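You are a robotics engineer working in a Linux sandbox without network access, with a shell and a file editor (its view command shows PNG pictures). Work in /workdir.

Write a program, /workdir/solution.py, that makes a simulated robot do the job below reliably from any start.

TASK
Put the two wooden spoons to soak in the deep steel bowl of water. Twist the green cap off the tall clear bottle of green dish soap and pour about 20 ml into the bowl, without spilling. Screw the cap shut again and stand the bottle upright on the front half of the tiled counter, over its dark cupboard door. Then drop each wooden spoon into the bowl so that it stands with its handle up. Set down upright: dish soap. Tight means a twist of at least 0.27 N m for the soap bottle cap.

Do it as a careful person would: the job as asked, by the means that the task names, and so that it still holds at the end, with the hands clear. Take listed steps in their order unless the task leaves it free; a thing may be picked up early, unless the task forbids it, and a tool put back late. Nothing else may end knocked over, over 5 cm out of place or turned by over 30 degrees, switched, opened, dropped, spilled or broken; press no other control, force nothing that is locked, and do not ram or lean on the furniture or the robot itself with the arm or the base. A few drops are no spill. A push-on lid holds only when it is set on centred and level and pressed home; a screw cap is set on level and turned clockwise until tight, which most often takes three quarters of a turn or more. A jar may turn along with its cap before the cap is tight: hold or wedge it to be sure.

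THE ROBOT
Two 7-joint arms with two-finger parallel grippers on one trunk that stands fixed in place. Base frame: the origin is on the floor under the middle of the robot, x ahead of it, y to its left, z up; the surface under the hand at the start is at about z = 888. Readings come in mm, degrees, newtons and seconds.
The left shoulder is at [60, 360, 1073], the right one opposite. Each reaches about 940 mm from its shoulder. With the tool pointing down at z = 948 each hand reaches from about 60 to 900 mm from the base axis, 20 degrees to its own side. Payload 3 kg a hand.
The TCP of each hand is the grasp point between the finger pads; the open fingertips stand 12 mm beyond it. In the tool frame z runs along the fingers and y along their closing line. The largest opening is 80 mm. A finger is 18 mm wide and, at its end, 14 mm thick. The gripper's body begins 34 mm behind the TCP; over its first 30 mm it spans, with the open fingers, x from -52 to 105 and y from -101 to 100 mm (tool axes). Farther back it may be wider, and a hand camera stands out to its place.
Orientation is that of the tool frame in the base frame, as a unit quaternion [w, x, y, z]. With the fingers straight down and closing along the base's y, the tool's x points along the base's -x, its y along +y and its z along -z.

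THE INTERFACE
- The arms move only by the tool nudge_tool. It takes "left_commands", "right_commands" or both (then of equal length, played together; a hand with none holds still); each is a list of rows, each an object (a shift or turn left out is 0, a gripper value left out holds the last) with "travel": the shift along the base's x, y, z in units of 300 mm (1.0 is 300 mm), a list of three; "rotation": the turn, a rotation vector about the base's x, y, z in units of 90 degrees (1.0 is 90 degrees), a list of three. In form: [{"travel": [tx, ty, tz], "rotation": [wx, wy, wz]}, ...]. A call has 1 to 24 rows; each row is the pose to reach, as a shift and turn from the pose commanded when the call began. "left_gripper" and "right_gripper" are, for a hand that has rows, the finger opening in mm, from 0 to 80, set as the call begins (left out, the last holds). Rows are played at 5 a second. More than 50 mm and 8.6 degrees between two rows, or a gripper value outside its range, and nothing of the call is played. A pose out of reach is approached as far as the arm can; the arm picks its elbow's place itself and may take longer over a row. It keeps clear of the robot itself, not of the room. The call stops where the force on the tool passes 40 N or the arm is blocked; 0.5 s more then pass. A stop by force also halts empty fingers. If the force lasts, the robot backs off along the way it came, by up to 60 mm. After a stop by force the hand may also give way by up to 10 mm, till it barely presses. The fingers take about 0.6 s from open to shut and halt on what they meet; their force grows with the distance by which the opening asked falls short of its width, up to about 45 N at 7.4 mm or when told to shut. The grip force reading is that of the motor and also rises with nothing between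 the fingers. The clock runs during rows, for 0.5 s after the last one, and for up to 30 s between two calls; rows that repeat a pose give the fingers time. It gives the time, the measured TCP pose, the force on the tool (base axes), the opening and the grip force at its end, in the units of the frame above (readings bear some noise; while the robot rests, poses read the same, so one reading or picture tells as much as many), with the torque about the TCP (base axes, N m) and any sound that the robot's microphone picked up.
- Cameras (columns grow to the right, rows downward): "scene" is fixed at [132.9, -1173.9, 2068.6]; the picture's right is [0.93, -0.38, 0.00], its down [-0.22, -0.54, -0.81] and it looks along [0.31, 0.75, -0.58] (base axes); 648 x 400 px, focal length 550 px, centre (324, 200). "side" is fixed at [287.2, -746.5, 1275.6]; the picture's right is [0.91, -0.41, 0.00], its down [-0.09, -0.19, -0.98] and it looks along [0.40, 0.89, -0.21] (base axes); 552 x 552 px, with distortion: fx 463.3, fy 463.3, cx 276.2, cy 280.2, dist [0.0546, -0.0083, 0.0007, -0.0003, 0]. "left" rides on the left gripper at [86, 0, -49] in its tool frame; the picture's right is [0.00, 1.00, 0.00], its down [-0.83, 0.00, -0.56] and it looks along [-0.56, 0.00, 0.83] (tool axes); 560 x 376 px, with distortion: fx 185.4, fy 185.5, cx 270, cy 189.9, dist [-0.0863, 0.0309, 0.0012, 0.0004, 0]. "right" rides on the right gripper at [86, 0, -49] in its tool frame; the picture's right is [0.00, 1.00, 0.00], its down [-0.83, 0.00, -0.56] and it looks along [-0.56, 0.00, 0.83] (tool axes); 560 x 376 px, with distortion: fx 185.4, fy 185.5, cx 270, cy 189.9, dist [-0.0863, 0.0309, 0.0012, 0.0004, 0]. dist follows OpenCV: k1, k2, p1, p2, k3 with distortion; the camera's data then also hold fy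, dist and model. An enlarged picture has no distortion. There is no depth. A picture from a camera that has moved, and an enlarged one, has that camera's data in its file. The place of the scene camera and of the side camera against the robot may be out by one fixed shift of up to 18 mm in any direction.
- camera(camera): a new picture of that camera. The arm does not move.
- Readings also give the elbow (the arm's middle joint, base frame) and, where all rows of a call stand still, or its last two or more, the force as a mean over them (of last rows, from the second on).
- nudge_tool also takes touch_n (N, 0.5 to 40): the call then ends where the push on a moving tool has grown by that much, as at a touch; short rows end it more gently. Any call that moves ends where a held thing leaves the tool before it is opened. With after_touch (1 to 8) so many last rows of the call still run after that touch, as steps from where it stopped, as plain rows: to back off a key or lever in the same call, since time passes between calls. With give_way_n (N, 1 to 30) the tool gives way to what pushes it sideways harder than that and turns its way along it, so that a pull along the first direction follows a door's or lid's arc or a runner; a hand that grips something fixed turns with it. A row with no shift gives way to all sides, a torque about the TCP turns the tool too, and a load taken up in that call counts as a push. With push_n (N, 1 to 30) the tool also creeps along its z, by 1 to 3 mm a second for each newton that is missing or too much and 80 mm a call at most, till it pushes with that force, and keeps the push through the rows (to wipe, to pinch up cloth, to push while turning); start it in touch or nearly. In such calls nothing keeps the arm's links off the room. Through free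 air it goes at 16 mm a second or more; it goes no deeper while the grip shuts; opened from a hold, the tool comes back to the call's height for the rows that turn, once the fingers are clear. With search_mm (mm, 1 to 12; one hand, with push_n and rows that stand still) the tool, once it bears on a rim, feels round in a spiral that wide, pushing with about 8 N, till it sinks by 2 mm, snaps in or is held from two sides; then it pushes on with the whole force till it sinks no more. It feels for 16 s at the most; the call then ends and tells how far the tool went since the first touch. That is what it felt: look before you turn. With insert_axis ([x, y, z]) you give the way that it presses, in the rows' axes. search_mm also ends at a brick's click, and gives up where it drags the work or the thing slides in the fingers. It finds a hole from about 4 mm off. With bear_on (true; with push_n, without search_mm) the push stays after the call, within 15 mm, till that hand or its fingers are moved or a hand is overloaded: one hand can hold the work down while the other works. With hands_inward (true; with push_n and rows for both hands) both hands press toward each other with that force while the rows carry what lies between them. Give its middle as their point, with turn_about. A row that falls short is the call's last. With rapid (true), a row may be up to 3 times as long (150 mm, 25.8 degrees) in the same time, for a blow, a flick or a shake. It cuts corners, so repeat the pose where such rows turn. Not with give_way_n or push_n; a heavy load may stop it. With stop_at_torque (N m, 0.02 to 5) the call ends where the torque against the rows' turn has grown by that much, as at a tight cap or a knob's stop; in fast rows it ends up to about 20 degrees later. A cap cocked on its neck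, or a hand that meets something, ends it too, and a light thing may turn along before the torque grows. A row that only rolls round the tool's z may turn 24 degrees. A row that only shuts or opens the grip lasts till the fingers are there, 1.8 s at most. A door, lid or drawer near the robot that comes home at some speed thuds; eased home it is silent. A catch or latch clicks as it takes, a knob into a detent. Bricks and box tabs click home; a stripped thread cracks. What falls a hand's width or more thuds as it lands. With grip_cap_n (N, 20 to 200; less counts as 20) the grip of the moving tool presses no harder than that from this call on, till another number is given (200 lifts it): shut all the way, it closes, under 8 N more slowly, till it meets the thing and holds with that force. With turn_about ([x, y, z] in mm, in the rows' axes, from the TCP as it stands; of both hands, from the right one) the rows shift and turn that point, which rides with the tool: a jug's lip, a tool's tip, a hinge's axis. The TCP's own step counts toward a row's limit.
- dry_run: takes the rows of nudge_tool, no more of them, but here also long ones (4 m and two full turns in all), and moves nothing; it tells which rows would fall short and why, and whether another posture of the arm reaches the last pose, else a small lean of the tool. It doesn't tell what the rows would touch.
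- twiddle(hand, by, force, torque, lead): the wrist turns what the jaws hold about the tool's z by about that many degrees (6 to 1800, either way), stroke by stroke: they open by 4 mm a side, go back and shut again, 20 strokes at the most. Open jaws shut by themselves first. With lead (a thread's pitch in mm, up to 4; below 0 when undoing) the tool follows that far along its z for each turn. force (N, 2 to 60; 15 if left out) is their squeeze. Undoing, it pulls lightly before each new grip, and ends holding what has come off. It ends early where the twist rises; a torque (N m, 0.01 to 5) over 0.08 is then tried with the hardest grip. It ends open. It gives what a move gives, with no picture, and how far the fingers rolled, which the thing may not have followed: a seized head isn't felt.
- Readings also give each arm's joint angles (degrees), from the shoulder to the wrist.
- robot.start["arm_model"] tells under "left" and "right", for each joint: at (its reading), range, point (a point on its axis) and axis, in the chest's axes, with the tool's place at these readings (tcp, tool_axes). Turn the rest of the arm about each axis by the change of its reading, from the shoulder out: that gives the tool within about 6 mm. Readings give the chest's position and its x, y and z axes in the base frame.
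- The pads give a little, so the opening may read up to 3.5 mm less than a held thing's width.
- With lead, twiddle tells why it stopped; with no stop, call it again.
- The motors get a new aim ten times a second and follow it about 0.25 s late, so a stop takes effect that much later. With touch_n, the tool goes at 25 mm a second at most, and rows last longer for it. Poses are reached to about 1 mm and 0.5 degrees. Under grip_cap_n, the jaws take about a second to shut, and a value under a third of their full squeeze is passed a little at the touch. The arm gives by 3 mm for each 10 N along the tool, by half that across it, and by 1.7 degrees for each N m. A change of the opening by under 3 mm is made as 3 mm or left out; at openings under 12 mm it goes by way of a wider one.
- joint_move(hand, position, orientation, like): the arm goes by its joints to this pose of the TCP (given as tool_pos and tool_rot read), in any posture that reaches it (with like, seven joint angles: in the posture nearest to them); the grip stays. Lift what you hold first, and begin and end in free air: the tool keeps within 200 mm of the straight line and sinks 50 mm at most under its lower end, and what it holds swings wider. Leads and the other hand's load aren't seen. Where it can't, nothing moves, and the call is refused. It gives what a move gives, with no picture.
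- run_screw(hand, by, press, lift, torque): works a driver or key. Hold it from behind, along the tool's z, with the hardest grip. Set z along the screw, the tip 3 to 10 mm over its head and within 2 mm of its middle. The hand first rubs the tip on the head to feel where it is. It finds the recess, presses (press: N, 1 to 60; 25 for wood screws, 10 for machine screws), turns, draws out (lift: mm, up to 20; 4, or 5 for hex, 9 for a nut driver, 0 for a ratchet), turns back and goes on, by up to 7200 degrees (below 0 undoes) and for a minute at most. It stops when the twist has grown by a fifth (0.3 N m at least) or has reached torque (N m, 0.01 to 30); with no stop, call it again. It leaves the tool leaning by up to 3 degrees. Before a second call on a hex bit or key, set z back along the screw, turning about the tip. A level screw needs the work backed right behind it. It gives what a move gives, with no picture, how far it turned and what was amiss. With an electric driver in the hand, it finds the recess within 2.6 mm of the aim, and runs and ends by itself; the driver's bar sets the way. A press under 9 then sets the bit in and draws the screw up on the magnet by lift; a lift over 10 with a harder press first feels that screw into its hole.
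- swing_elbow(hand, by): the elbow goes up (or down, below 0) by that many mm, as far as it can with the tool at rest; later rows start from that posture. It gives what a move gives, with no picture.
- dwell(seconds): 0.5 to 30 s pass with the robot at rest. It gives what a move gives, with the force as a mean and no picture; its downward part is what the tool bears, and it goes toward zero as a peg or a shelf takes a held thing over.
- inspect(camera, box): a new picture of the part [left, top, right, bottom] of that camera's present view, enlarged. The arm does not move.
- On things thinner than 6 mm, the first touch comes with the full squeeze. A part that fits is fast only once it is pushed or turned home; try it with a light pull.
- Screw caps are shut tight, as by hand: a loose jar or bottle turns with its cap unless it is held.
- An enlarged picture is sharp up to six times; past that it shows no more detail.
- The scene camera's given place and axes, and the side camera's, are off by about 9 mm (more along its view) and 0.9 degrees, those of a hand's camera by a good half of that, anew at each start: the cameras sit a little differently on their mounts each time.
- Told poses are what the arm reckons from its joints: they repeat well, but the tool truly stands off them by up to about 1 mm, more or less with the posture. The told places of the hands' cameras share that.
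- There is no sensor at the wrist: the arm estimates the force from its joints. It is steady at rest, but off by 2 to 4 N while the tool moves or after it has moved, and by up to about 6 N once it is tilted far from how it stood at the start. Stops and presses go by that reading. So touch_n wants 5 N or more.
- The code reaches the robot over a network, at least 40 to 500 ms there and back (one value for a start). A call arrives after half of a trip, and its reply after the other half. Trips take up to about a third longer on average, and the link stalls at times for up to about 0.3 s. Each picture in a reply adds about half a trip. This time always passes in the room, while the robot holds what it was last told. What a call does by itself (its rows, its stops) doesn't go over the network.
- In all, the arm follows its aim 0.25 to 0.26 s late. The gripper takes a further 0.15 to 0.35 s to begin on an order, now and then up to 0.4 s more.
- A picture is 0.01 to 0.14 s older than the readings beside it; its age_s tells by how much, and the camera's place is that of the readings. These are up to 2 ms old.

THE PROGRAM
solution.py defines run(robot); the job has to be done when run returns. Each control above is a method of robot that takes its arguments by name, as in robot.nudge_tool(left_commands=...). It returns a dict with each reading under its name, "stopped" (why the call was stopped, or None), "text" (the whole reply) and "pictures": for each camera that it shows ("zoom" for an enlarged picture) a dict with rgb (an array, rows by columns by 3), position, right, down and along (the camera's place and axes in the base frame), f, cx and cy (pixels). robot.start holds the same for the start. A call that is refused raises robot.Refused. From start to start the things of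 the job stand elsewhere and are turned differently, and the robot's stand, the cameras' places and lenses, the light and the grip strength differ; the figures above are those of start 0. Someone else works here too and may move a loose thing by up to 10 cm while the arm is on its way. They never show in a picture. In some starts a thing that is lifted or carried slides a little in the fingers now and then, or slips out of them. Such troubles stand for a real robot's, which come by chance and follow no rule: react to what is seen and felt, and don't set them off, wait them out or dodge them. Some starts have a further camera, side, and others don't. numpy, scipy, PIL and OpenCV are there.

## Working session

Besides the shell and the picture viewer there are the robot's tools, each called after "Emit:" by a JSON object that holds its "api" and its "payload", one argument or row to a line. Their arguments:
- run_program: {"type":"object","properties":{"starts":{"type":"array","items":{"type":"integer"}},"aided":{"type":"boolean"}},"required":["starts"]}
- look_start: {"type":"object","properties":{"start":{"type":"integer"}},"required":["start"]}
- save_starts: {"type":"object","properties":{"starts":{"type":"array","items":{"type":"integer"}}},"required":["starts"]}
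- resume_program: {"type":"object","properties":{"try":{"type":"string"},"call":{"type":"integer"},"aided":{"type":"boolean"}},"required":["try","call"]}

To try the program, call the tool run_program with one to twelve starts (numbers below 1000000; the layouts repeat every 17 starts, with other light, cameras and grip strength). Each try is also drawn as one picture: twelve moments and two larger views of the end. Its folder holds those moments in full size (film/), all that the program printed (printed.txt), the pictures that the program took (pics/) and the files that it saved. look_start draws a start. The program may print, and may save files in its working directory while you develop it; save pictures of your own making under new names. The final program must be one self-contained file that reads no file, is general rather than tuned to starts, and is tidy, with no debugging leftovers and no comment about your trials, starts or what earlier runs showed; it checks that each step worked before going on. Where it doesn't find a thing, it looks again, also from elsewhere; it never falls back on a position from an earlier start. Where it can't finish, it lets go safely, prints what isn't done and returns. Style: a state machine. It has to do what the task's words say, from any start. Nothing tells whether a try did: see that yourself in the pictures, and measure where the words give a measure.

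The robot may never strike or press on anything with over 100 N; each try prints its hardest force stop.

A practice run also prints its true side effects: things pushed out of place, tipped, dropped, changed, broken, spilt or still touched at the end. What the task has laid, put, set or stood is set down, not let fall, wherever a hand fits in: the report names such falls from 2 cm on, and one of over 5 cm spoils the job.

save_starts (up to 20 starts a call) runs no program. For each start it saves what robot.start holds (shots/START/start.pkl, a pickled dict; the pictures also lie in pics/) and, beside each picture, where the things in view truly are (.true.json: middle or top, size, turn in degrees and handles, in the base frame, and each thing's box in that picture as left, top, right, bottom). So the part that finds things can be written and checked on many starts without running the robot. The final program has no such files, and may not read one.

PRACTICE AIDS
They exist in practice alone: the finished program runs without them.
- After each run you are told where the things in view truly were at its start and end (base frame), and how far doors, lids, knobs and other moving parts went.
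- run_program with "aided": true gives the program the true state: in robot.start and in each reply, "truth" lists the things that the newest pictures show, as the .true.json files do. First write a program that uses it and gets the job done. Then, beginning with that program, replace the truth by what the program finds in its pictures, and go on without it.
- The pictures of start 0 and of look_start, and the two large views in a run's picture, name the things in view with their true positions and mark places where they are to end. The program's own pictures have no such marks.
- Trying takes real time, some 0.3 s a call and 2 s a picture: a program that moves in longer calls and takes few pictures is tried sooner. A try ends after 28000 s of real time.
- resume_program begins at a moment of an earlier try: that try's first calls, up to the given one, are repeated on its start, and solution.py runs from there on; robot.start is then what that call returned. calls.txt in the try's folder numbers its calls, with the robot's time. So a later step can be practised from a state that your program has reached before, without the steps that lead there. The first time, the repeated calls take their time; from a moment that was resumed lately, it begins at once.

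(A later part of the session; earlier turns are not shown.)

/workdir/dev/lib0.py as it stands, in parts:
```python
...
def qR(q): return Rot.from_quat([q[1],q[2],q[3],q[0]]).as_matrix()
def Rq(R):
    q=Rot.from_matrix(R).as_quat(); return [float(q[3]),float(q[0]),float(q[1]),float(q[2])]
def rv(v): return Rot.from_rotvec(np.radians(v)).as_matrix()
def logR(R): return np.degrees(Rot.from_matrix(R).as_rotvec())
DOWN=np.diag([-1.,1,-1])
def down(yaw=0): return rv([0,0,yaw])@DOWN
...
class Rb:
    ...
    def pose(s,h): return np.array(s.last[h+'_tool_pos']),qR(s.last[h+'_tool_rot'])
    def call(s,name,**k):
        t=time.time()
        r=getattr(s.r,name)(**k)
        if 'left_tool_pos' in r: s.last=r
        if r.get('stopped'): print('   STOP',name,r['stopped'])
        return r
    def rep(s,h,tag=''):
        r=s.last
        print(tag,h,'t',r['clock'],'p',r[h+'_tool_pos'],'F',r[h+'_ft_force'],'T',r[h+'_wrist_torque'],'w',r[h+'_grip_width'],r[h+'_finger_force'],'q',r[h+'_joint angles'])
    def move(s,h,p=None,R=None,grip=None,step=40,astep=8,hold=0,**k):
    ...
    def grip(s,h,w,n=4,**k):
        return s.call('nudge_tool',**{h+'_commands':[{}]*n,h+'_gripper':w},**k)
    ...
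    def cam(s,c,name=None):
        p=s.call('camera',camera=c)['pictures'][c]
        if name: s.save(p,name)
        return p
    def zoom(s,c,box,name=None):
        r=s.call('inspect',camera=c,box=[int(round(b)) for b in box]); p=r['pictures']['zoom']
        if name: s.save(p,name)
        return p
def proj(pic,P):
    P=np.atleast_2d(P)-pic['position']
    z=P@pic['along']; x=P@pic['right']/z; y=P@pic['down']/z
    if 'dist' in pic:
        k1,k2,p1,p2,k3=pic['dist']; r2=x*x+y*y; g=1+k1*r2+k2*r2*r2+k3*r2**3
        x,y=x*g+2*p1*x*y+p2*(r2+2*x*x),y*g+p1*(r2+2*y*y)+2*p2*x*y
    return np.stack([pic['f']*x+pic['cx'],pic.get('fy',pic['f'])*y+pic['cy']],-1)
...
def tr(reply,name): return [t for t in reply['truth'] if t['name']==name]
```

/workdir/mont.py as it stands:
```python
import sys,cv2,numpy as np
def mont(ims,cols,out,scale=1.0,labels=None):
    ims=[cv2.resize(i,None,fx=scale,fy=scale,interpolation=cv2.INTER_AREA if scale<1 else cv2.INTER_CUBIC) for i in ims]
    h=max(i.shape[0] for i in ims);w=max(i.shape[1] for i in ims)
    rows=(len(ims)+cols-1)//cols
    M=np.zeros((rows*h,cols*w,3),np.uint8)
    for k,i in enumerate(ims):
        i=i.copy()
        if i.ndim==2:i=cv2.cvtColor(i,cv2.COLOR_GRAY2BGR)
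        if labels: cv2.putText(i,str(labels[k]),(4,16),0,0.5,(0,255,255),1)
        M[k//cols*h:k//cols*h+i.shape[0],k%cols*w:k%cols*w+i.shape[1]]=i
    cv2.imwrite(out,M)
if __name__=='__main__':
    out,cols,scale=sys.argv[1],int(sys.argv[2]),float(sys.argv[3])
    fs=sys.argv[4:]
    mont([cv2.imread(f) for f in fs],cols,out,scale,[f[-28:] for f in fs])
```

View /workdir/v/m1.png

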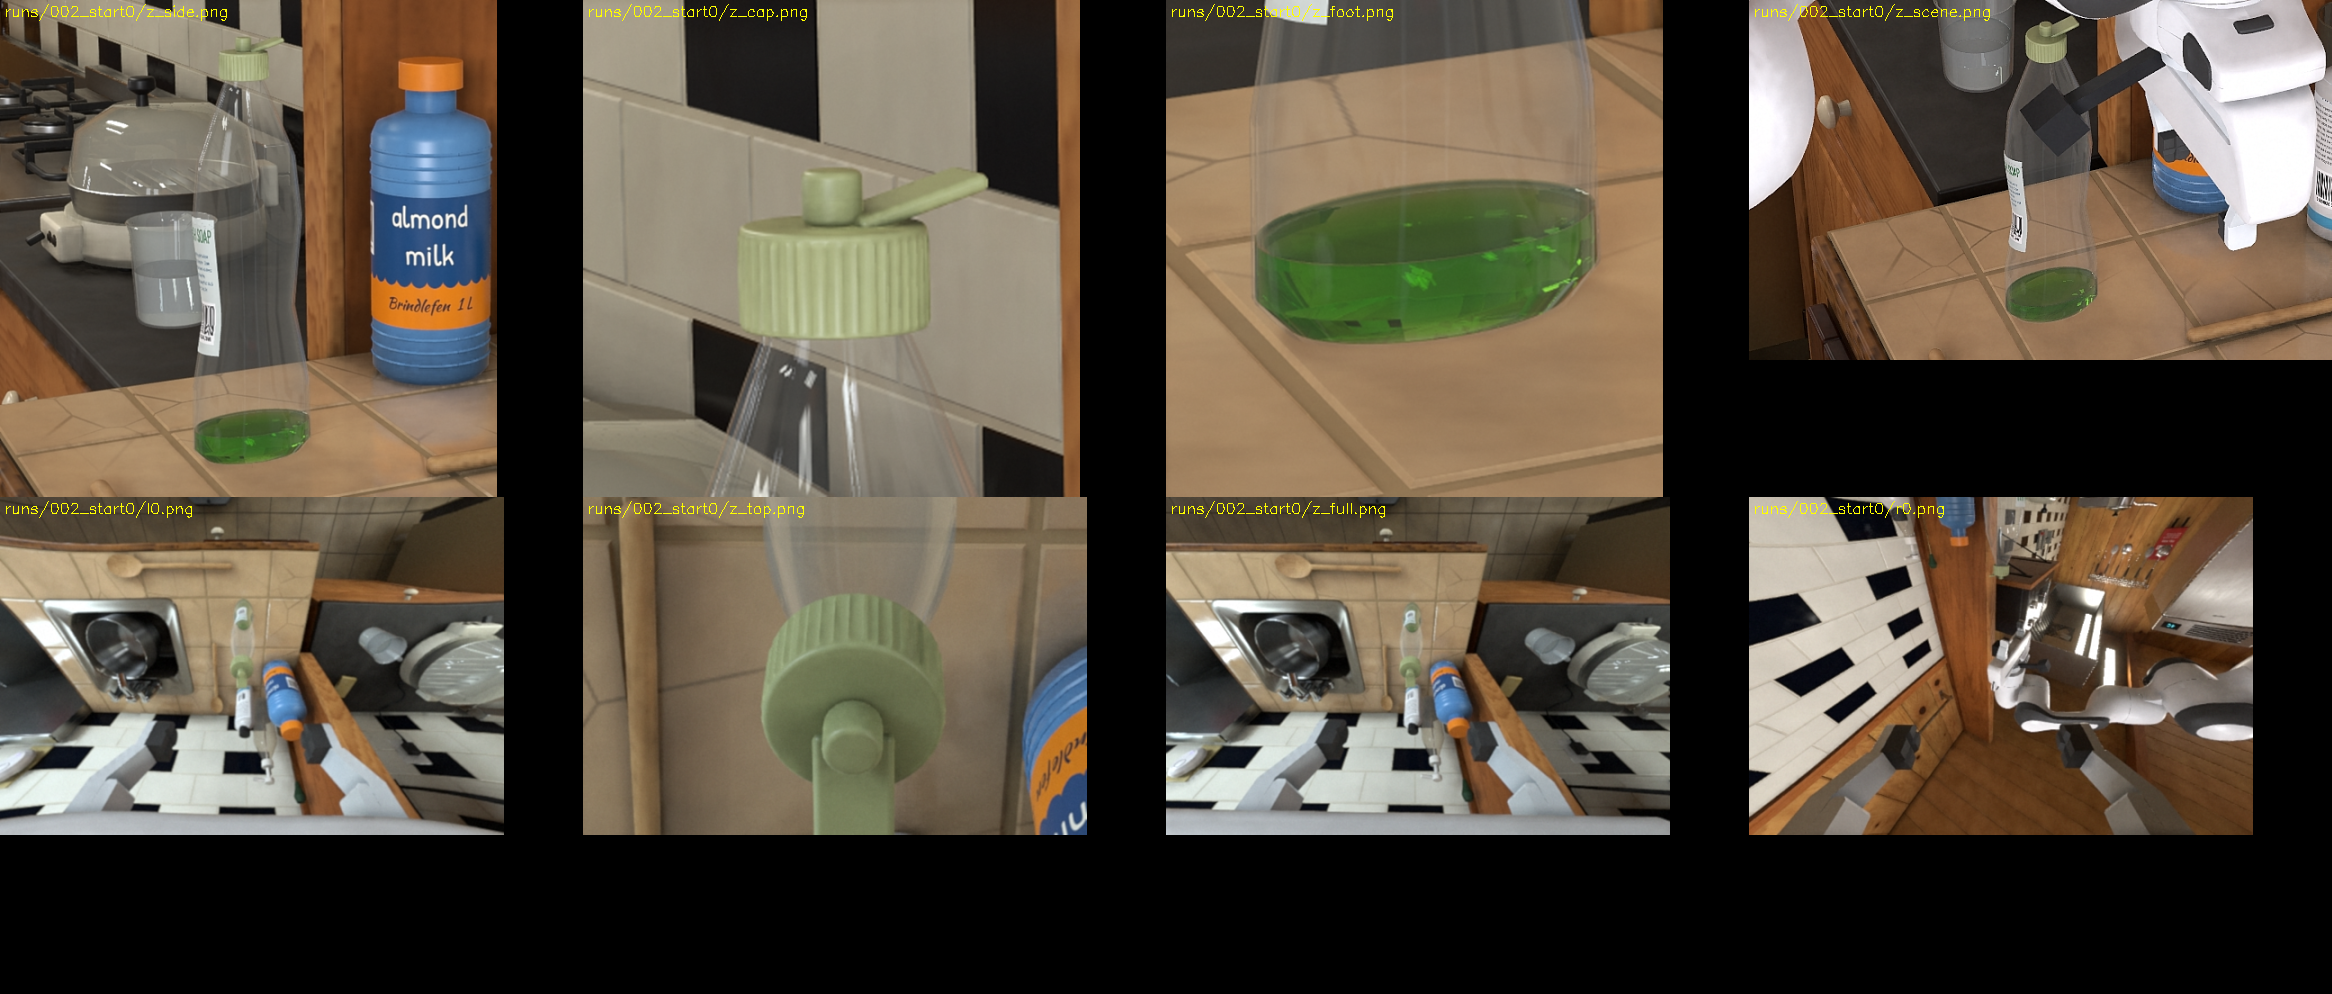

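```bash
cd /workdir; cat > dev/kin0.py <<'E'
class Kin:
    def __init__(s,m,chest=(0,0,1073.)):
        s.at=np.array(m['at']); s.rng=np.array(m['range']); s.pt=np.array(m['point'])+chest
        s.ax=np.array(m['axis']); s.ax/=np.linalg.norm(s.ax,axis=1)[:,None]
        s.tcp=np.array(m['tcp'])+chest
        u,_,v=np.linalg.svd(np.array(m['tool_axes']).T); s.R0=u@v
        s.K=np.array([[[0,-a[2],a[1]],[a[2],0,-a[0]],[-a[1],a[0],0]] for a in s.ax]); s.K2=s.K@s.K
    def fk(s,q):
        a=np.radians(q-s.at); Rs=np.eye(3)+np.sin(a)[:,None,None]*s.K+(1-np.cos(a))[:,None,None]*s.K2
        R=np.eye(3); t=np.zeros(3); P=np.empty((7,3)); A=np.empty((7,3))
        for i in range(7):
            P[i]=R@s.pt[i]+t; A[i]=R@s.ax[i]; R=R@Rs[i]; t=P[i]-R@s.pt[i]
        return R@s.tcp+t,R@s.R0,P,A
    def ik(s,p,R,q,margin=4,it=60,q_pref=None):
        q=np.array(q,float); lo,hi=s.rng[:,0]+margin,s.rng[:,1]-margin
        for k in range(it):
            t,Rt,P,A=s.fk(q)
            e=np.r_[(p-t)/300,np.radians(logR(R@Rt.T))]
            if np.abs(e).max()<1e-3 and (q_pref is None or k>15): return q,True
            J=np.r_[np.cross(A,t-P).T/300,A.T]
            free=np.ones(7)
            for _ in range(2):
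                Jf=J*free; Ji=Jf.T@np.linalg.inv(Jf@Jf.T+1e-3*np.eye(6)); dq=np.degrees(Ji@e)
                if q_pref is not None and k<15: dq+=free*((np.eye(7)-Ji@Jf)@(0.3*(q_pref-q)))
                bad=((q<=lo+1e-6)&(dq<0))|((q>=hi-1e-6)&(dq>0))
                if not bad.any(): break
                free[bad]=0
            dq*=min(1,25/max(np.abs(dq).max(),1e-9)); q=np.clip(q+dq,lo,hi)
        return q,False
def side(az,pitch=0):
    """tool z toward azimuth az, pitched down by pitch, camera above"""
    return rv([0,0,az])@rv([0,-90+pitch,0])@down(180)
E
cat > dev/t1.py <<'E'
exec(open('dev/lib0.py').read()); exec(open('dev/kin0.py').read())
for s in range(17):
    st=pickle.load(open(f'shots/{s}/start.pkl','rb'))
    o=[]
    for h in ('left','right'):
        R=qR(st[h+'_tool_rot']);p=np.array(st[h+'_tool_pos']);c=st['pictures'][h]
        o+= [R.T@(c['position']-p),R.T@c['along'],logR(R@DOWN.T)]
    if s<5 : print(s,*o, st['pictures']['scene']['rgb'].shape)
st=pickle.load(open('shots/0/start.pkl','rb'))
K={h:Kin(st['arm_model'][h]) for h in ('left','right')}
print(K['right'].fk(np.array([22.3, -22.6, -2.9, 156.4, 134.8, 64.4, -149.8]))[:2])
print(side(0))
rng=np.random.default_rng(0)
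for h,azs in (('right',(30,45,60,75,90)),('left',(-60,-45,-30,-15,0))):
  k=K[h]
  for G in ((430,150),(630,200),(730,250)):
    for az in azs:
        sols=[]
        for i in range(14):
            q,ok=k.ik(np.array([*G,1000.]),side(az,0),rng.uniform(k.rng[:,0],k.rng[:,1])*[.4,.5,.4,1,1,1,1],q_pref=np.array([0,0,0,90,0,90,-45.]))
            if ok: sols.append(q)
        sols.sort(key=lambda q:-k.fk(q)[2][3,2])
        print(h,G,az,len(sols),*[(np.round(q).astype(int).tolist(),np.round(k.fk(q)[2][3]).astype(int).tolist()) for q in sols[:1]])
E
python3 dev/t1.py
```

```text
0 [ 85.    0.5 -49.1] [-0.56 -0.    0.83] [0. 0. 0.] [ 86.3   -0.17 -48.8 ] [-0.56  0.    0.83] [ 0.    0.   -0.11] (400, 648, 3)
1 [ 86.1    0.73 -49.2 ] [-0.56  0.    0.83] [ 0.11  0.   -0.11] [ 85.9  -0.5 -48.7] [-0.56  0.    0.83] [0. 0. 0.] (400, 648, 3)
2 [ 85.3   0.8 -49.1] [-0.56  0.    0.83] [0. 0. 0.] [ 86.1   -0.4  -48.53] [-0.56  0.    0.83] [0.   0.11 0.  ] (400, 648, 3)
3 [ 85.4   0.7 -48.9] [-0.56 -0.    0.83] [0. 0. 0.] [ 86.2  -0.2 -48.9] [-0.56 -0.    0.83] [0. 0. 0.] (400, 648, 3)
4 [ 85.3   0.3 -48.9] [-0.56 -0.    0.83] [0. 0. 0.] [ 86.2  -0.1 -49.1] [-0.56 -0.    0.83] [0. 0. 0.] (400, 648, 3)
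(array([ 480.39,  -99.78, 1150.72]), array([[ 0.09, -0.86,  0.49],
       [ 0.15,  0.5 ,  0.85],
       [-0.99, -0.  ,  0.17]]))
[[ 0. -0.  1.]
 [-0. -1.  0.]
 [ 1. -0. -0.]]
right (430, 150) 30 8 ([51, 14, 11, 134, -144, 64, -21], [145, -230, 1360])
right (430, 150) 45 0
right (430, 150) 60 0
right (430, 150) 75 7 ([53, 13, -6, 134, 148, 62, 18], [158, -243, 1362])
right (430, 150) 90 9 ([14, 19, 29, 129, 124, 62, 22], [215, -279, 1349])
right (630, 200) 30 3 ([35, 37, 13, 97, -158, 47, -24], [255, -198, 1279])
right (630, 200) 45 0
right (630, 200) 60 6 ([-112, -40, 149, 98, 160, 51, 33], [195, -136, 1268])
right (630, 200) 75 5 ([11, 44, 35, 92, 121, 40, 23], [315, -261, 1252])
right (630, 200) 90 7 ([11, 48, 32, 87, 98, 50, 40], [326, -262, 1235])
right (730, 250) 30 3 ([42, 59, 1, 56, -152, 28, -26], [290, -148, 1167])
right (730, 250) 45 7 ([10, 89, 81, 46, 160, 12, -62], [356, -223, 1068])
right (730, 250) 60 6 ([32, 60, 17, 55, 134, 27, 27], [314, -174, 1161])
right (730, 250) 75 4 ([19, 68, 41, 53, 90, 29, 46], [342, -206, 1133])
right (730, 250) 90 7 ([22, 76, 37, 39, 69, 48, 66], [341, -195, 1088])
left (430, 150) -60 7 ([13, -12, -2, 168, 128, 74, 19], [73, 360, 1399])
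left (430, 150) -45 2 ([65, -24, -51, 170, 148, 59, -3], [84, 459, 1383])
left (430, 150) -30 0
left (430, 150) -15 4 ([-8, -25, 53, 170, -149, 58, 5], [-19, 282, 1380])
left (430, 150) 0 8 ([24, -14, 25, 168, -127, 70, -16], [44, 329, 1398])
left (630, 200) -60 6 ([-2, 14, 2, 134, 116, 74, 28], [217, 362, 1359])
left (630, 200) -45 2 ([-4, 10, 9, 139, 135, 66, 20], [196, 356, 1370])
left (630, 200) -30 4 ([16, 8, -5, 142, 158, 62, 12], [180, 334, 1376])
left (630, 200) -15 0
left (630, 200) 0 3 ([12, 8, 9, 142, -156, 62, -13], [178, 321, 1375])
left (730, 250) -60 3 ([-15, 28, 11, 114, 107, 71, 35], [275, 400, 1316])
left (730, 250) -45 12 ([-5, 22, 5, 120, 127, 64, 28], [257, 371, 1334])
left (730, 250) -30 3 ([-6, 20, 10, 124, 147, 56, 16], [244, 365, 1343])
left (730, 250) -15 0
left (730, 250) 0 0
```

```bash
cd /workdir; cat >> dev/lib0.py <<'E'
def zbox(pic,P,m=4):
    u=proj(pic,P); H,W=pic['rgb'].shape[:2]
    lo=np.clip(u.min(0)-m,0,[W-10,H-10]); hi=np.clip(u.max(0)+m,lo+8,[W,H]); return [*lo,*hi]
def cube(c,r):
    r=np.broadcast_to(r,3); return [np.array(c)+r*np.array([a,b,d]) for a in(-1,1) for b in (-1,1) for d in(-1,1)]
def ptruth(r,names=('dish soap bottle','soap bottle cap')):
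    for t in r.get('truth',[]):
        if t['name'] in names: print('     ',t)
E
cat > dev/e2.py <<'E'
def run(robot):
    b=Rb(robot); st=robot.start
    t=tr(st,'dish soap bottle')[0]
    B=np.array(t['centre']); B[2]=888; yaw=t['yaw']
    S=st['pictures']['side']
    b.move('left',B+[0,0,330],down(yaw),grip=55); b.move('left',B+[0,0,330],down(yaw),hold=2);b.rep('left')
    b.move('left',B+[0,0,262],down(yaw),step=15,hold=2); b.rep('left')
    b.grip('left',0); b.rep('left','gripped')
    b.cam('left','l_grip')
    b.zoom('side',zbox(S,cube(B+[0,0,262],35)),'s_grip')
    b.move('left',B+[0,0,268],down(yaw),step=3,hold=2); b.rep('left','lifted')
    b.move('left',B+[0,0,268],down(70),hold=2); b.rep('left','turned')
    b.move('left',B+[0,0,262],down(70),step=2,hold=2); b.rep('left','down')
    ptruth(b.call('camera',camera='scene'))
    d=np.array([np.cos(np.radians(70)),np.sin(np.radians(70)),0])
    r=b.call('joint_move',hand='right',position=list(B-d*200+[0,0,200]),orientation=Rq(side(70)),like=[11,44,35,110,121,50,23]); b.rep('right'); print(r['text'][:200])
    b.move('right',B-d*130+[0,0,100],side(70),hold=2); b.rep('right')
    pic=b.cam('right','r_pre')
    b.zoom('right',zbox(pic,cube(B+[0,0,10],[45,45,15])),'r_foot')
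    b.move('right',B-d*8+[0,0,100],side(70),step=20,hold=2); b.rep('right')
    b.grip('right',0); b.rep('right','gripped'); b.rep('left')
    b.cam('right','r_grip'); b.cam('side','s0')
    ptruth(b.call('camera',camera='scene'))
    p0,R0=b.pose('left')
    b.grip('left',60)
    b.move('left',p0,down(-10)); b.move('left',p0,down(-110),hold=2); b.rep('left')
    b.grip('left',0); b.rep('left')
    for a in [3,6,10,15,20,30,45,60,90,120,150,180,210,240]:
        b.move('left',p0,down(-110+a),astep=4,hold=2); b.rep('left',a)
        ptruth(b.call('camera',camera='side'),['soap bottle cap'])
    b.zoom('side',zbox(S,cube(B+[0,0,262],35)),'s_open')
E
cat dev/lib0.py dev/kin0.py dev/e2.py > solution.py
```

```text
(no output)
```

Emit:
{"api": "run_program", "payload": {
  "starts": [0],
  "aided": true
}}

```text
start 0: the program ran to its end; ended at 70 s after 52 calls; force stops 0; side effects: dish soap is still touched; dish soap/cap is still touched; picture: runs/003_start0/film.png
truly, at the start (base frame, mm): dish soap bottle middle [631.0, 208.0, 1019.0], turned 1.0 degrees; mixer bowl middle [738.0, -188.0, 835.0], turned -90.0 degrees; tiled counter top [630.0, 200.0, 888.0], turned -90.0 degrees; wooden spoon middle [514.0, 32.0, 896.0], turned -91.0 degrees; wooden spoon middle [867.0, 113.0, 896.0], turned -3.0 degrees; soap bottle cap middle [631.0, 208.0, 1148.0], turned 1.0 degrees
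truly, at the end (base frame, mm): dish soap bottle middle [631.0, 208.0, 1019.0], turned 70.0 degrees; mixer bowl middle [738.0, -188.0, 835.0], turned -90.0 degrees; wooden spoon middle [514.0, 32.0, 896.0], turned -91.0 degrees; wooden spoon middle [867.0, 113.0, 896.0], turned -3.0 degrees; soap bottle cap middle [631.0, 208.0, 1151.0], turned -50.0 degrees; bottle cap middle [818.0, 318.0, 1118.0], turned -90.0 degrees; almond milk bottle middle [818.0, 318.0, 1000.0], turned -90.0 degrees; hand gel bottle middle [905.0, 214.0, 980.0], turned -50.0 degrees; hand soap pump middle [970.0, 273.0, 1157.0], slid to -0.0 (shut 0.0, open 13.0); hand soap bottle middle [971.0, 278.0, 1008.0], turned 170.0 degrees; bottle brush middle [971.0, 348.0, 1052.0], turned -90.0 degrees; small jar middle [971.0, 348.0, 953.0], turned -90.0 degrees; hand sink hot tap middle [879.0, -110.0, 947.0], turned to 0.0 degrees (shut 0.0, open 90.0); small water jug middle [711.0, 618.0, 915.0], turned 60.0 degrees
truly, parts that move: hand soap pump slides from 0 (shut) to 13 (open) mm: -0 at the start, -0 to -0 on the way, -0 at the end; hand sink hot tap turns from 0 (shut) to 90 (open) degrees: 0 at the start, 0 to 0 on the way, 0 at the end; hand sink cold tap turns from 0 (shut) to 90 (open) degrees: 0 at the start, 0 to 0 on the way, 0 at the end
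 -0.9, 74.4, -64.1]
      {'name': 'soap bottle cap', 'centre': [631.0, 209.0, 1149.0], 'size': [32.0, 31.0, 17.0], 'yaw': 100.0, 'tilt': 0, 'foot_top_z': [1140.0, 1157.0]}
45 left t 47.6 p [631.0, 207.9, 1150.2] F [1.6, -0.7, 3.8] T [-0.13, 0.11, 0.21] w 30.4 45.5 q [5.5, 5.3, 9.9, 100.3, -0.9, 74.5, -49.5]
      {'name': 'soap bottle cap', 'centre': [631.0, 209.0, 1149.0], 'size': [32.0, 31.0, 17.0], 'yaw': 115.0, 'tilt': 0, 'foot_top_z': [1140.0, 1157.0]}
60 left t 49.7 p [630.9, 207.8, 1150.1] F [3.0, 0.4, 3.4] T [-0.11, 0.11, 0.24] w 30.4 45.2 q [6.0, 5.3, 9.3, 100.2, -0.8, 74.6, -34.2]
      {'name': 'soap bottle cap', 'centre': [631.0, 208.0, 1149.0], 'size': [32.0, 31.0, 17.0], 'yaw': 130.0, 'tilt': 0, 'foot_top_z': [1140.0, 1158.0]}
90 left t 52.6 p [631.3, 208.5, 1150.7] F [2.0, -1.3, 3.7] T [-0.14, -0.12, 0.25] w 30.4 44.6 q [7.0, 5.4, 8.2, 100.0, -0.6, 74.8, -5.2]
      {'name': 'soap bottle cap', 'centre': [631.0, 209.0, 1149.0], 'size': [32.0, 31.0, 17.0], 'yaw': 159.0, 'tilt': 0, 'foot_top_z': [1141.0, 1158.0]}
120 left t 55.4 p [631.1, 208.1, 1150.9] F [2.9, 1.2, 4.8] T [-0.17, 0.01, 0.12] w 30.4 45.4 q [8.1, 5.3, 7.1, 100.1, -0.5, 74.7, 25.7]
      {'name': 'soap bottle cap', 'centre': [631.0, 208.0, 1150.0], 'size': [32.0, 31.0, 17.0], 'yaw': -170.0, 'tilt': 0, 'foot_top_z': [1141.0, 1158.0]}
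150 left t 58.2 p [631.1, 208.1, 1151.2] F [4.0, 1.2, 8.9] T [-0.19, 0.29, 0.11] w 30.4 45.1 q [9.1, 5.3, 6.0, 100.0, -0.4, 74.8, 54.9]
      {'name': 'soap bottle cap', 'centre': [631.0, 208.0, 1150.0], 'size': [32.0, 31.0, 17.0], 'yaw': -140.0, 'tilt': 0, 'foot_top_z': [1141.0, 1158.0]}
180 left t 61.1 p [631.2, 207.8, 1151.4] F [2.0, 2.3, 11.1] T [-0.13, 0.15, 0.14] w 30.4 45.4 q [10.2, 5.3, 4.9, 100.0, -0.4, 74.8, 85.6]
      {'name': 'soap bottle cap', 'centre': [631.0, 207.0, 1150.0], 'size': [32.0, 31.0, 17.0], 'yaw': -110.0, 'tilt': 0, 'foot_top_z': [1142.0, 1159.0]}
210 left t 64.0 p [630.9, 207.6, 1151.7] F [1.0, 2.4, 13.5] T [-0.14, 0.26, 0.12] w 30.4 45.1 q [11.2, 5.2, 3.9, 100.1, -0.4, 74.6, 114.9]
      {'name': 'soap bottle cap', 'centre': [631.0, 207.0, 1151.0], 'size': [32.0, 31.0, 17.0], 'yaw': -80.0, 'tilt': 0, 'foot_top_z': [1142.0, 1159.0]}
240 left t 69.6 p [630.9, 208.5, 1152.2] F [1.0, -0.8, 19.9] T [0.22, 0.05, 0.1] w 30.4 45.3 q [82.4, 57.4, -103.4, 95.8, 56.1, 98.1, 110.3]
      {'name': 'soap bottle cap', 'centre': [631.0, 208.0, 1151.0], 'size': [32.0, 31.0, 17.0], 'yaw': -50.0, 'tilt': 0, 'foot_top_z': [1142.0, 1159.0]}
```

```bash
cd /workdir; d=runs/003_start0; cut -c1-200 $d/printed.txt | head -42;  python3 mont.py v/m1.png 4 0.8 $d/l_grip.png $d/s_grip.png $d/r_pre.png $d/r_foot.png $d/r_grip.png $d/s0.png $d/s_open.png
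```

```text
 left t 3.2 p [631.0, 208.4, 1218.4] F [2.0, 0.5, 1.2] T [-0.09, 0.27, 0.14] w 55.1 0.1 q [7.4, 5.4, 7.9, 90.2, -0.6, 84.2, 16.3]
 left t 5.3 p [630.7, 207.8, 1149.4] F [1.2, 0.2, 0.3] T [-0.23, 0.11, 0.24] w 55.1 0.0 q [7.5, 5.2, 7.9, 100.4, -1.1, 74.4, 16.6]
gripped left t 7.3 p [630.7, 207.8, 1149.5] F [1.1, 0.2, 0.5] T [-0.23, 0.1, 0.23] w 30.4 45.0 q [7.5, 5.2, 7.9, 100.4, -1.1, 74.4, 16.6]
lifted left t 9.4 p [631.2, 208.0, 1156.1] F [1.5, -0.1, -0.1] T [-0.1, 0.23, 0.12] w 30.4 44.6 q [7.4, 5.2, 7.8, 99.4, -0.6, 75.5, 16.3]
turned left t 12.3 p [631.3, 207.7, 1155.8] F [1.4, 0.9, -1.1] T [-0.06, 0.15, 0.23] w 30.4 44.7 q [9.7, 5.2, 5.5, 99.5, -0.6, 75.3, 85.0]
down left t 14.0 p [631.2, 207.7, 1149.9] F [0.8, 0.8, 0.1] T [-0.05, 0.05, 0.34] w 30.4 44.9 q [9.7, 5.2, 5.5, 100.3, -0.6, 74.5, 85.4]
      {'name': 'dish soap bottle', 'centre': [632.0, 207.0, 1020.0], 'size': [82.0, 50.0, 262.0], 'yaw': 70.0, 'tilt': 0, 'foot_top_z': [888.0, 1151.0]}
      {'name': 'soap bottle cap', 'centre': [631.0, 208.0, 1149.0], 'size': [32.0, 31.0, 17.0], 'yaw': 70.0, 'tilt': 0, 'foot_top_z': [1140.0, 1157.0]}
 right t 18.0 p [562.8, 20.0, 1088.0] F [1.3, -2.4, -1.3] T [-0.14, -0.17, 0.09] w 79.9 0.1 q [-7.8, 6.4, 36.1, 130.5, 127.1, 56.7, 31.0]
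clock: 18.0
left_tool_pos: [631.2, 207.6, 1149.9]
left_tool_rot: [0.001, -0.574, 0.819, 0.0]
left_ft_force: [2.6, 0.8, -0.1]
left_wrist_torque: [-0.21, 0.32, 0.16]
left_grip_width: 30.4
left_finger_fo
 right t 19.8 p [586.0, 86.4, 987.8] F [1.6, -1.4, -2.4] T [0.06, -0.3, 0.03] w 79.9 0.1 q [-2.1, 29.6, 36.7, 118.0, 129.7, 51.8, 14.8]
 right t 22.7 p [628.6, 200.3, 988.2] F [1.1, -1.5, -2.4] T [0.18, -0.4, -0.31] w 79.9 0.1 q [11.7, 44.7, 35.0, 92.6, 130.0, 38.9, 15.6]
gripped right t 25.1 p [628.8, 200.1, 988.2] F [1.5, -1.5, -2.5] T [0.15, -0.46, -0.34] w 38.6 44.9 q [11.7, 44.7, 35.0, 92.6, 130.0, 38.9, 15.6]
 left t 25.1 p [631.0, 207.9, 1149.9] F [1.2, 1.5, 1.1] T [-0.1, 0.2, 0.29] w 30.4 44.8 q [9.7, 5.2, 5.5, 100.3, -0.6, 74.6, 85.4]
      {'name': 'dish soap bottle', 'centre': [631.0, 208.0, 1019.0], 'size': [82.0, 50.0, 262.0], 'yaw': 70.0, 'tilt': 0, 'foot_top_z': [888.0, 1151.0]}
      {'name': 'soap bottle cap', 'centre': [631.0, 208.0, 1149.0], 'size': [32.0, 31.0, 17.0], 'yaw': 70.0, 'tilt': 0, 'foot_top_z': [1140.0, 1157.0]}
 left t 34.2 p [630.7, 207.3, 1149.7] F [1.2, 0.5, 1.4] T [-0.14, 0.21, 0.15] w 59.4 0.1 q [4.0, 5.3, 11.5, 100.4, -1.1, 74.3, -94.4]
 left t 36.0 p [630.7, 207.4, 1149.7] F [1.2, 0.6, 1.5] T [-0.14, 0.23, 0.14] w 30.4 45.4 q [4.0, 5.3, 11.5, 100.4, -1.1, 74.4, -94.3]
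3 left t 37.3 p [630.9, 208.2, 1149.8] F [0.5, -0.5, 1.7] T [-0.21, 0.15, -0.25] w 30.4 45.0 q [4.0, 5.3, 11.4, 100.4, -1.0, 74.5, -92.1]
      {'name': 'soap bottle cap', 'centre': [631.0, 209.0, 1148.0], 'size': [32.0, 31.0, 17.0], 'yaw': 72.0, 'tilt': 0, 'foot_top_z': [1140.0, 1157.0]}
6 left t 38.7 p [630.8, 207.9, 1149.8] F [0.8, -0.2, 0.8] T [-0.07, 0.07, -0.28] w 30.4 45.0 q [4.2, 5.3, 11.3, 100.4, -1.0, 74.4, -88.5]
      {'name': 'soap bottle cap', 'centre': [631.0, 209.0, 1148.0], 'size': [32.0, 31.0, 17.0], 'yaw': 76.0, 'tilt': 0, 'foot_top_z': [1140.0, 1157.0]}
10 left t 40.4 p [631.4, 207.8, 1150.0] F [0.6, 0.2, 0.9] T [-0.3, 0.3, -0.2] w 30.4 44.4 q [4.3, 5.5, 11.1, 100.1, -1.1, 74.7, -84.2]
      {'name': 'soap bottle cap', 'centre': [632.0, 209.0, 1149.0], 'size': [32.0, 31.0, 17.0], 'yaw': 80.0, 'tilt': 0, 'foot_top_z': [1140.0, 1157.0]}
15 left t 42.0 p [631.1, 207.5, 1149.9] F [0.6, 0.8, 1.8] T [-0.19, 0.01, -0.19] w 30.4 44.3 q [4.5, 5.4, 11.0, 100.2, -1.1, 74.6, -79.1]
      {'name': 'soap bottle cap', 'centre': [631.0, 208.0, 1149.0], 'size': [32.0, 31.0, 17.0], 'yaw': 85.0, 'tilt': 0, 'foot_top_z': [1140.0, 1157.0]}
20 left t 43.7 p [630.9, 207.9, 1150.0] F [2.0, -0.5, 1.0] T [-0.26, 0.14, -0.04] w 30.4 45.3 q [4.6, 5.3, 10.8, 100.4, -1.1, 74.4, -74.4]
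      {'name': 'soap bottle cap', 'centre': [631.0, 209.0, 1149.0], 'size': [32.0, 31.0, 17.0], 'yaw': 90.0, 'tilt': 0, 'foot_top_z': [1140.0, 1157.0]}
30 left t 45.5 p [631.1, 208.0, 1150.2] F [2.4, 0.0, 1.0] T [-0.22, 0.34, 0.2] w 30.4 45.1 q [5.0, 5.3, 10.4, 100.3, -0.9, 74.4, -64.1]
      {'name': 'soap bottle cap', 'centre': [631.0, 209.0, 1149.0], 'size': [32.0, 31.0, 17.0], 'yaw': 100.0, 'tilt': 0, 'foot_top_z': [1140.0, 1157.0]}
45 left t 47.6 p [631.0, 207.9, 1150.2] F [1.6, -0.7, 3.8] T [-0.13, 0.11, 0.21] w 30.4 45.5 q [5.5, 5.3, 9.9, 100.3, -0.9, 74.5, -49.5]
      {'name': 'soap bottle cap', 'centre': [631.0, 209.0, 1149.0], 'size': [32.0, 31.0, 17.0], 'yaw': 115.0, 'tilt': 0, 'foot_top_z': [1140.0, 1157.0]}
60 left t 49.7 p [630.9, 207.8, 1150.1] F [3.0, 0.4, 3.4] T [-0.11, 0.11, 0.24] w 30.4 45.2 q [6.0, 5.3, 9.3, 100.2, -0.8, 74.6, -34.2]
      {'name': 'soap bottle cap', 'centre': [631.0, 208.0, 1149.0], 'size': [32.0, 31.0, 17.0], 'yaw': 130.0, 'tilt': 0, 'foot_top_z': [1140.0, 1158.0]}
90 left t 52.6 p [631.3, 208.5, 1150.7] F [2.0, -1.3, 3.7] T [-0.14, -0.12, 0.25] w 30.4 44.6 q [7.0, 5.4, 8.2, 100.0, -0.6, 74.8, -5.2]
      {'name': 'soap bottle cap', 'centre': [631.0, 209.0, 1149.0], 'size': [32.0, 31.0, 17.0], 'yaw': 159.0, 'tilt': 0, 'foot_top_z': [1141.0, 1158.0]}
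```

View /workdir/v/m1.png

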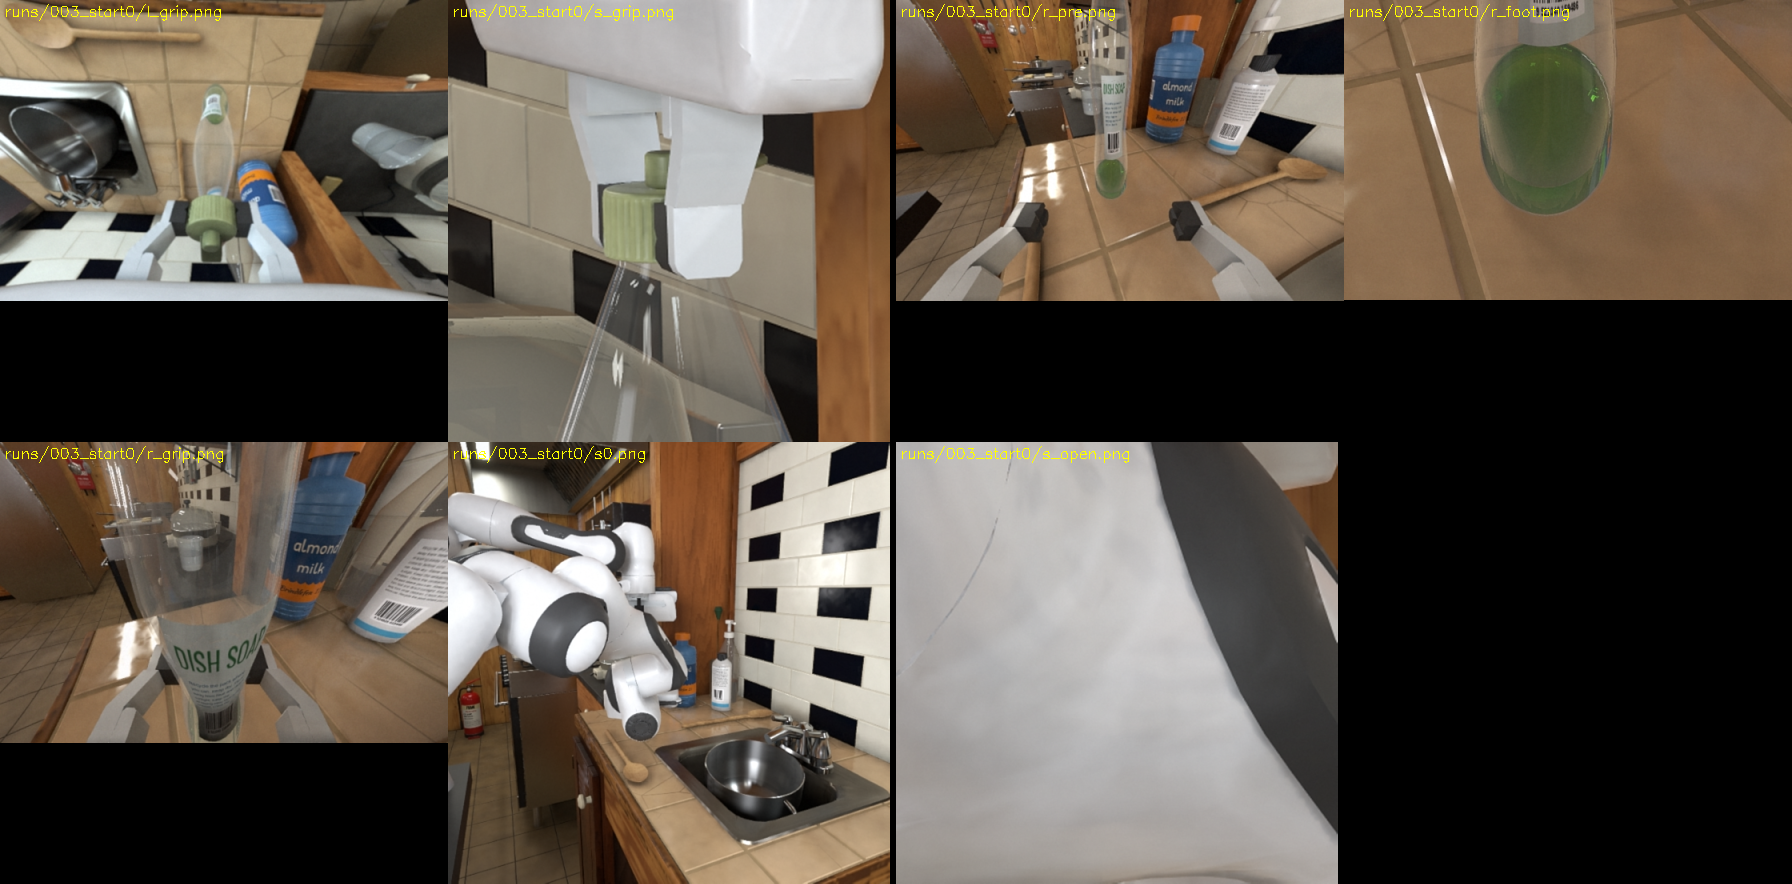

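```bash
cd /workdir; sed -n 10,26p runs/003_start0/calls.txt | tr '\n' ';'
cat > dev/e3.py <<'E'
def screw(b,p0,y0,deg,pitch,step=15,**k):
    pn,Rn=b.pose('left')
    n=int(np.ceil(abs(deg)/step))
    rows=[]
    for i in range(1,n+1):
        a=deg*i/n
        rows.append({'travel':list(map(float,(p0+[0,0,a/360*pitch]-pn)/300*[i/n,i/n,1])),'rotation':[0,0,a/90]})
    return b.call('nudge_tool',left_commands=rows+[rows[-1]]*2,**k)
def run(robot):
    b=Rb(robot); st=robot.start
    p0,R0=b.pose('left'); b.rep('left')
    z=0
    for k in range(5):
        b.grip('left',60)
        p,_=b.pose('left')
        screw(b,p,0,-180,0); b.move('left',p0+[0,0,z],down(-110),hold=2)
        b.grip('left',0); b.rep('left','grip')
        for j in range(2):
            screw(b,p0+[0,0,z],0,90,3.3); z+=3.3/4; b.rep('left',k*180+j*90+90)
            ptruth(b.call('camera',camera='left'),['soap bottle cap'])
            b.move('left',p0+[0,0,z+3],None,step=1,hold=2); b.rep('left','  pull')
            ptruth(b.call('camera',camera='left'),['soap bottle cap'])
            if b.last['left_ft_force'][2]>-2.5:
                b.move('left',p0+[0,0,z+30],None,step=3,hold=2,touch_n=8); b.rep('left','  off')
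                pic=b.cam('left','l_off'); ptruth(b.last)
                b.zoom('left',zbox(pic,cube(p0+[0,0,10],35)),'l_offz')
                b.zoom('scene',zbox(b.cam('scene'),cube(p0+[0,0,10],35)),'s_offz')
                return
            b.move('left',p0+[0,0,z],None,step=1,hold=2)
E
cat dev/lib0.py dev/kin0.py dev/e3.py > solution.py
```

```text
10 14.1 s camera;11 18.0 s joint_move;12 19.8 s nudge_tool;13 20.0 s camera;14 20.2 s inspect;15 22.7 s nudge_tool;16 25.1 s nudge_tool;17 25.3 s camera;18 25.5 s camera;19 25.8 s camera;20 27.6 s nudge_tool;21 30.5 s nudge_tool;22 34.2 s nudge_tool;23 36.0 s nudge_tool;24 37.3 s nudge_tool;25 37.4 s camera;26 38.7 s nudge_tool;
```

Emit:
{"api": "resume_program", "payload": {
  "try": "runs/003_start0",
  "call": 16,
  "aided": true
}}

```text
start 0: the program ran to its end; ended at 40 s after 13 calls; force stops 0; side effects: dish soap is still touched; dish soap/cap is still touched; picture: runs/004_start0/film.png
truly, at the start (base frame, mm): dish soap bottle middle [631.0, 208.0, 1019.0], turned 1.0 degrees; mixer bowl middle [738.0, -188.0, 835.0], turned -90.0 degrees; tiled counter top [630.0, 200.0, 888.0], turned -90.0 degrees; wooden spoon middle [514.0, 32.0, 896.0], turned -91.0 degrees; wooden spoon middle [867.0, 113.0, 896.0], turned -3.0 degrees; soap bottle cap middle [631.0, 208.0, 1148.0], turned 1.0 degrees
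truly, at the end (base frame, mm): dish soap bottle middle [632.0, 208.0, 1024.0], turned 70.0 degrees; mixer bowl middle [738.0, -188.0, 835.0], turned -90.0 degrees; tiled counter top [630.0, 200.0, 888.0], turned -90.0 degrees; wooden spoon middle [514.0, 32.0, 896.0], turned -91.0 degrees; wooden spoon middle [867.0, 113.0, 896.0], turned -3.0 degrees; soap bottle cap middle [631.0, 208.0, 1154.0], turned 160.0 degrees; bottle cap middle [818.0, 318.0, 1118.0], turned -90.0 degrees; almond milk bottle middle [818.0, 318.0, 1000.0], turned -90.0 degrees; hand gel bottle middle [905.0, 214.0, 980.0], turned -50.0 degrees; hand soap pump middle [970.0, 273.0, 1157.0], slid to -0.0 (shut 0.0, open 13.0); hand soap bottle middle [971.0, 278.0, 1008.0], turned 170.0 degrees; bottle brush middle [971.0, 348.0, 1052.0], turned -90.0 degrees; small jar middle [971.0, 348.0, 953.0], turned -90.0 degrees; hand sink hot tap middle [879.0, -110.0, 947.0], turned to 0.0 degrees (shut 0.0, open 90.0); small water jug middle [711.0, 618.0, 915.0], turned 60.0 degrees
truly, parts that move: hand soap pump slides from 0 (shut) to 13 (open) mm: -0 at the start, -0 to -0 on the way, -0 at the end; hand sink hot tap turns from 0 (shut) to 90 (open) degrees: 0 at the start, 0 to 0 on the way, 0 at the end; hand sink cold tap turns from 0 (shut) to 90 (open) degrees: 0 at the start, 0 to 0 on the way, 0 at the end
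 left t 25.1 p [631.0, 207.9, 1150.1] F [1.2, 1.5, 1.1] T [-0.1, 0.2, 0.29] w 30.4 45.3 q [9.7, 5.2, 5.5, 100.3, -0.6, 74.6, 85.4]
grip left t 33.5 p [631.1, 208.3, 1150.6] F [2.0, 0.3, 2.1] T [0.07, 0.16, 0.24] w 30.4 45.1 q [3.7, 5.1, 11.7, 100.5, -0.9, 74.2, -94.6]
90 left t 35.7 p [630.7, 208.1, 1151.5] F [1.1, 1.5, 2.8] T [-0.04, 0.14, 0.22] w 30.4 45.0 q [6.7, 5.1, 8.6, 100.4, -0.9, 74.4, -4.3]
      {'name': 'soap bottle cap', 'centre': [631.0, 208.0, 1149.0], 'size': [32.0, 31.0, 17.0], 'yaw': 160.0, 'tilt': 0, 'foot_top_z': [1141.0, 1158.0]}
  pull left t 37.6 p [630.9, 208.2, 1152.1] F [1.0, 0.3, -0.8] T [0.1, 0.11, 0.23] w 30.4 45.2 q [6.7, 5.1, 8.6, 100.3, -0.9, 74.5, -4.4]
      {'name': 'soap bottle cap', 'centre': [631.0, 208.0, 1150.0], 'size': [32.0, 31.0, 17.0], 'yaw': 160.0, 'tilt': 0, 'foot_top_z': [1141.0, 1158.0]}
   STOP nudge_tool stopped in row 5 (left hand): the force on the tool changed by as much as was asked; the commanded pose now lies on the row's line, as far along as the tool got
  off left t 39.4 p [631.4, 208.2, 1157.0] F [1.5, 0.9, -0.4] T [0.17, 0.29, 0.17] w 30.4 44.9 q [6.7, 5.1, 8.6, 99.5, -1.1, 75.2, -4.4]
      {'name': 'dish soap bottle', 'centre': [632.0, 208.0, 1025.0], 'size': [82.0, 50.0, 262.0], 'yaw': 70.0, 'tilt': 0, 'foot_top_z': [893.0, 1156.0]}
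      {'name': 'soap bottle cap', 'centre': [632.0, 208.0, 1155.0], 'size': [32.0, 31.0, 17.0], 'yaw': 160.0, 'tilt': 0, 'foot_top_z': [1146.0, 1163.0]}
```

```bash
cd /workdir; cat > dev/e3.py <<'E'
def run(robot):
    b=Rb(robot); st=robot.start
    p0,R0=b.pose('left'); b.rep('left'); b.rep('right')
    for k in range(3):
        r=b.call('twiddle',hand='left',by=-900,force=45,torque=1.0,lead=-3.3)
        print('\n'.join(l for l in r['text'].split('\n') if not l.startswith(('left_','right_','chest'))), [k for k in r if not k.startswith(('left_','right_','chest'))])
        b.rep('left'); b.rep('right')
        ptruth(b.call('camera',camera='left'))
        if r['left_finger_force']>3: break
    p,_=b.pose('left')
    b.move('left',p+[0,0,25],None,step=3,hold=2,touch_n=8); b.rep('left','  off')
    pic=b.cam('left','l_off'); ptruth(b.last)
    b.zoom('left',zbox(pic,cube(p0+[0,0,10],35)),'l_offz')
    b.zoom('scene',zbox(b.cam('scene'),cube(p0+[0,0,10],35)),'s_offz')
E
cat dev/lib0.py dev/kin0.py dev/e3.py > solution.py
```

```text
(no output)
```

Emit:
{"api": "resume_program", "payload": {
  "try": "runs/003_start0",
  "call": 16,
  "aided": true
}}

```text
start 0: the program ran to its end; ended at 61 s after 7 calls; force stops 0; side effects: dish soap is still touched; dish soap/cap is still touched; picture: runs/005_start0/film.png
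truly, at the start (base frame, mm): dish soap bottle middle [631.0, 208.0, 1019.0], turned 1.0 degrees; mixer bowl middle [738.0, -188.0, 835.0], turned -90.0 degrees; tiled counter top [630.0, 200.0, 888.0], turned -90.0 degrees; wooden spoon middle [514.0, 32.0, 896.0], turned -91.0 degrees; wooden spoon middle [867.0, 113.0, 896.0], turned -3.0 degrees; soap bottle cap middle [631.0, 208.0, 1148.0], turned 1.0 degrees
truly, at the end (base frame, mm): dish soap bottle middle [631.0, 208.0, 1020.0], turned 70.0 degrees; mixer bowl middle [738.0, -188.0, 835.0], turned -90.0 degrees; wooden spoon middle [514.0, 32.0, 896.0], turned -91.0 degrees; wooden spoon middle [867.0, 113.0, 896.0], turned -3.0 degrees; soap bottle cap middle [631.0, 208.0, 1182.0], turned 80.0 degrees; almond milk bottle middle [818.0, 318.0, 1000.0], turned -90.0 degrees; bottle cap middle [818.0, 318.0, 1118.0], turned -90.0 degrees; hand gel bottle middle [905.0, 214.0, 980.0], turned -50.0 degrees; hand soap pump middle [970.0, 273.0, 1157.0], slid to -0.0 (shut 0.0, open 13.0); hand soap bottle middle [971.0, 278.0, 1008.0], turned 170.0 degrees; bottle brush middle [971.0, 348.0, 1052.0], turned -90.0 degrees; small jar middle [971.0, 348.0, 953.0], turned -90.0 degrees; hand sink hot tap middle [879.0, -110.0, 947.0], turned to 0.0 degrees (shut 0.0, open 90.0); small water jug middle [711.0, 618.0, 915.0], turned 60.0 degrees
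truly, parts that move: hand soap pump slides from 0 (shut) to 13 (open) mm: -0 at the start, -0 to -0 on the way, -0 at the end; hand sink hot tap turns from 0 (shut) to 90 (open) degrees: 0 at the start, 0 to 0 on the way, 0 at the end
 left t 25.1 p [631.0, 207.9, 1150.1] F [1.2, 1.5, 1.1] T [-0.1, 0.2, 0.29] w 30.4 45.3 q [9.7, 5.2, 5.5, 100.3, -0.6, 74.6, 85.4]
 right t 25.1 p [628.7, 199.9, 988.1] F [1.5, -1.5, -2.5] T [0.15, -0.46, -0.34] w 38.6 45.3 q [11.7, 44.7, 35.0, 92.6, 130.0, 38.9, 15.6]
   STOP twiddle it has come off its thread and is still held
clock: 57.5
fingers rolled: -370.0
strokes: 3
stopped: it has come off its thread and is still held ['stopped', 'text', 'clock', 'fingers rolled', 'strokes', 'truth', 'pictures']
 left t 57.5 p [630.7, 208.1, 1158.3] F [1.4, 1.8, 0.1] T [-0.07, 0.18, 0.08] w 30.4 44.8 q [10.2, 4.9, 4.9, 99.5, -0.5, 75.3, 95.2]
 right t 57.5 p [628.5, 200.1, 989.0] F [0.4, -0.4, -1.2] T [-0.13, -0.34, -0.08] w 38.6 44.5 q [11.7, 44.6, 35.1, 92.6, 130.0, 38.8, 15.6]
      {'name': 'dish soap bottle', 'centre': [631.0, 208.0, 1020.0], 'size': [82.0, 50.0, 262.0], 'yaw': 70.0, 'tilt': 0, 'foot_top_z': [889.0, 1151.0]}
      {'name': 'soap bottle cap', 'centre': [631.0, 208.0, 1157.0], 'size': [32.0, 31.0, 17.0], 'yaw': 80.0, 'tilt': 0, 'foot_top_z': [1148.0, 1165.0]}
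  off left t 60.6 p [630.7, 208.5, 1183.9] F [0.6, 0.5, 0.4] T [-0.05, 0.03, 0.02] w 30.4 44.6 q [10.2, 4.9, 4.9, 95.9, -0.4, 79.0, 95.2]
      {'name': 'dish soap bottle', 'centre': [631.0, 208.0, 1020.0], 'size': [82.0, 50.0, 262.0], 'yaw': 70.0, 'tilt': 0, 'foot_top_z': [889.0, 1151.0]}
      {'name': 'soap bottle cap', 'centre': [631.0, 208.0, 1182.0], 'size': [32.0, 31.0, 17.0], 'yaw': 80.0, 'tilt': 0, 'foot_top_z': [1174.0, 1191.0]}
```

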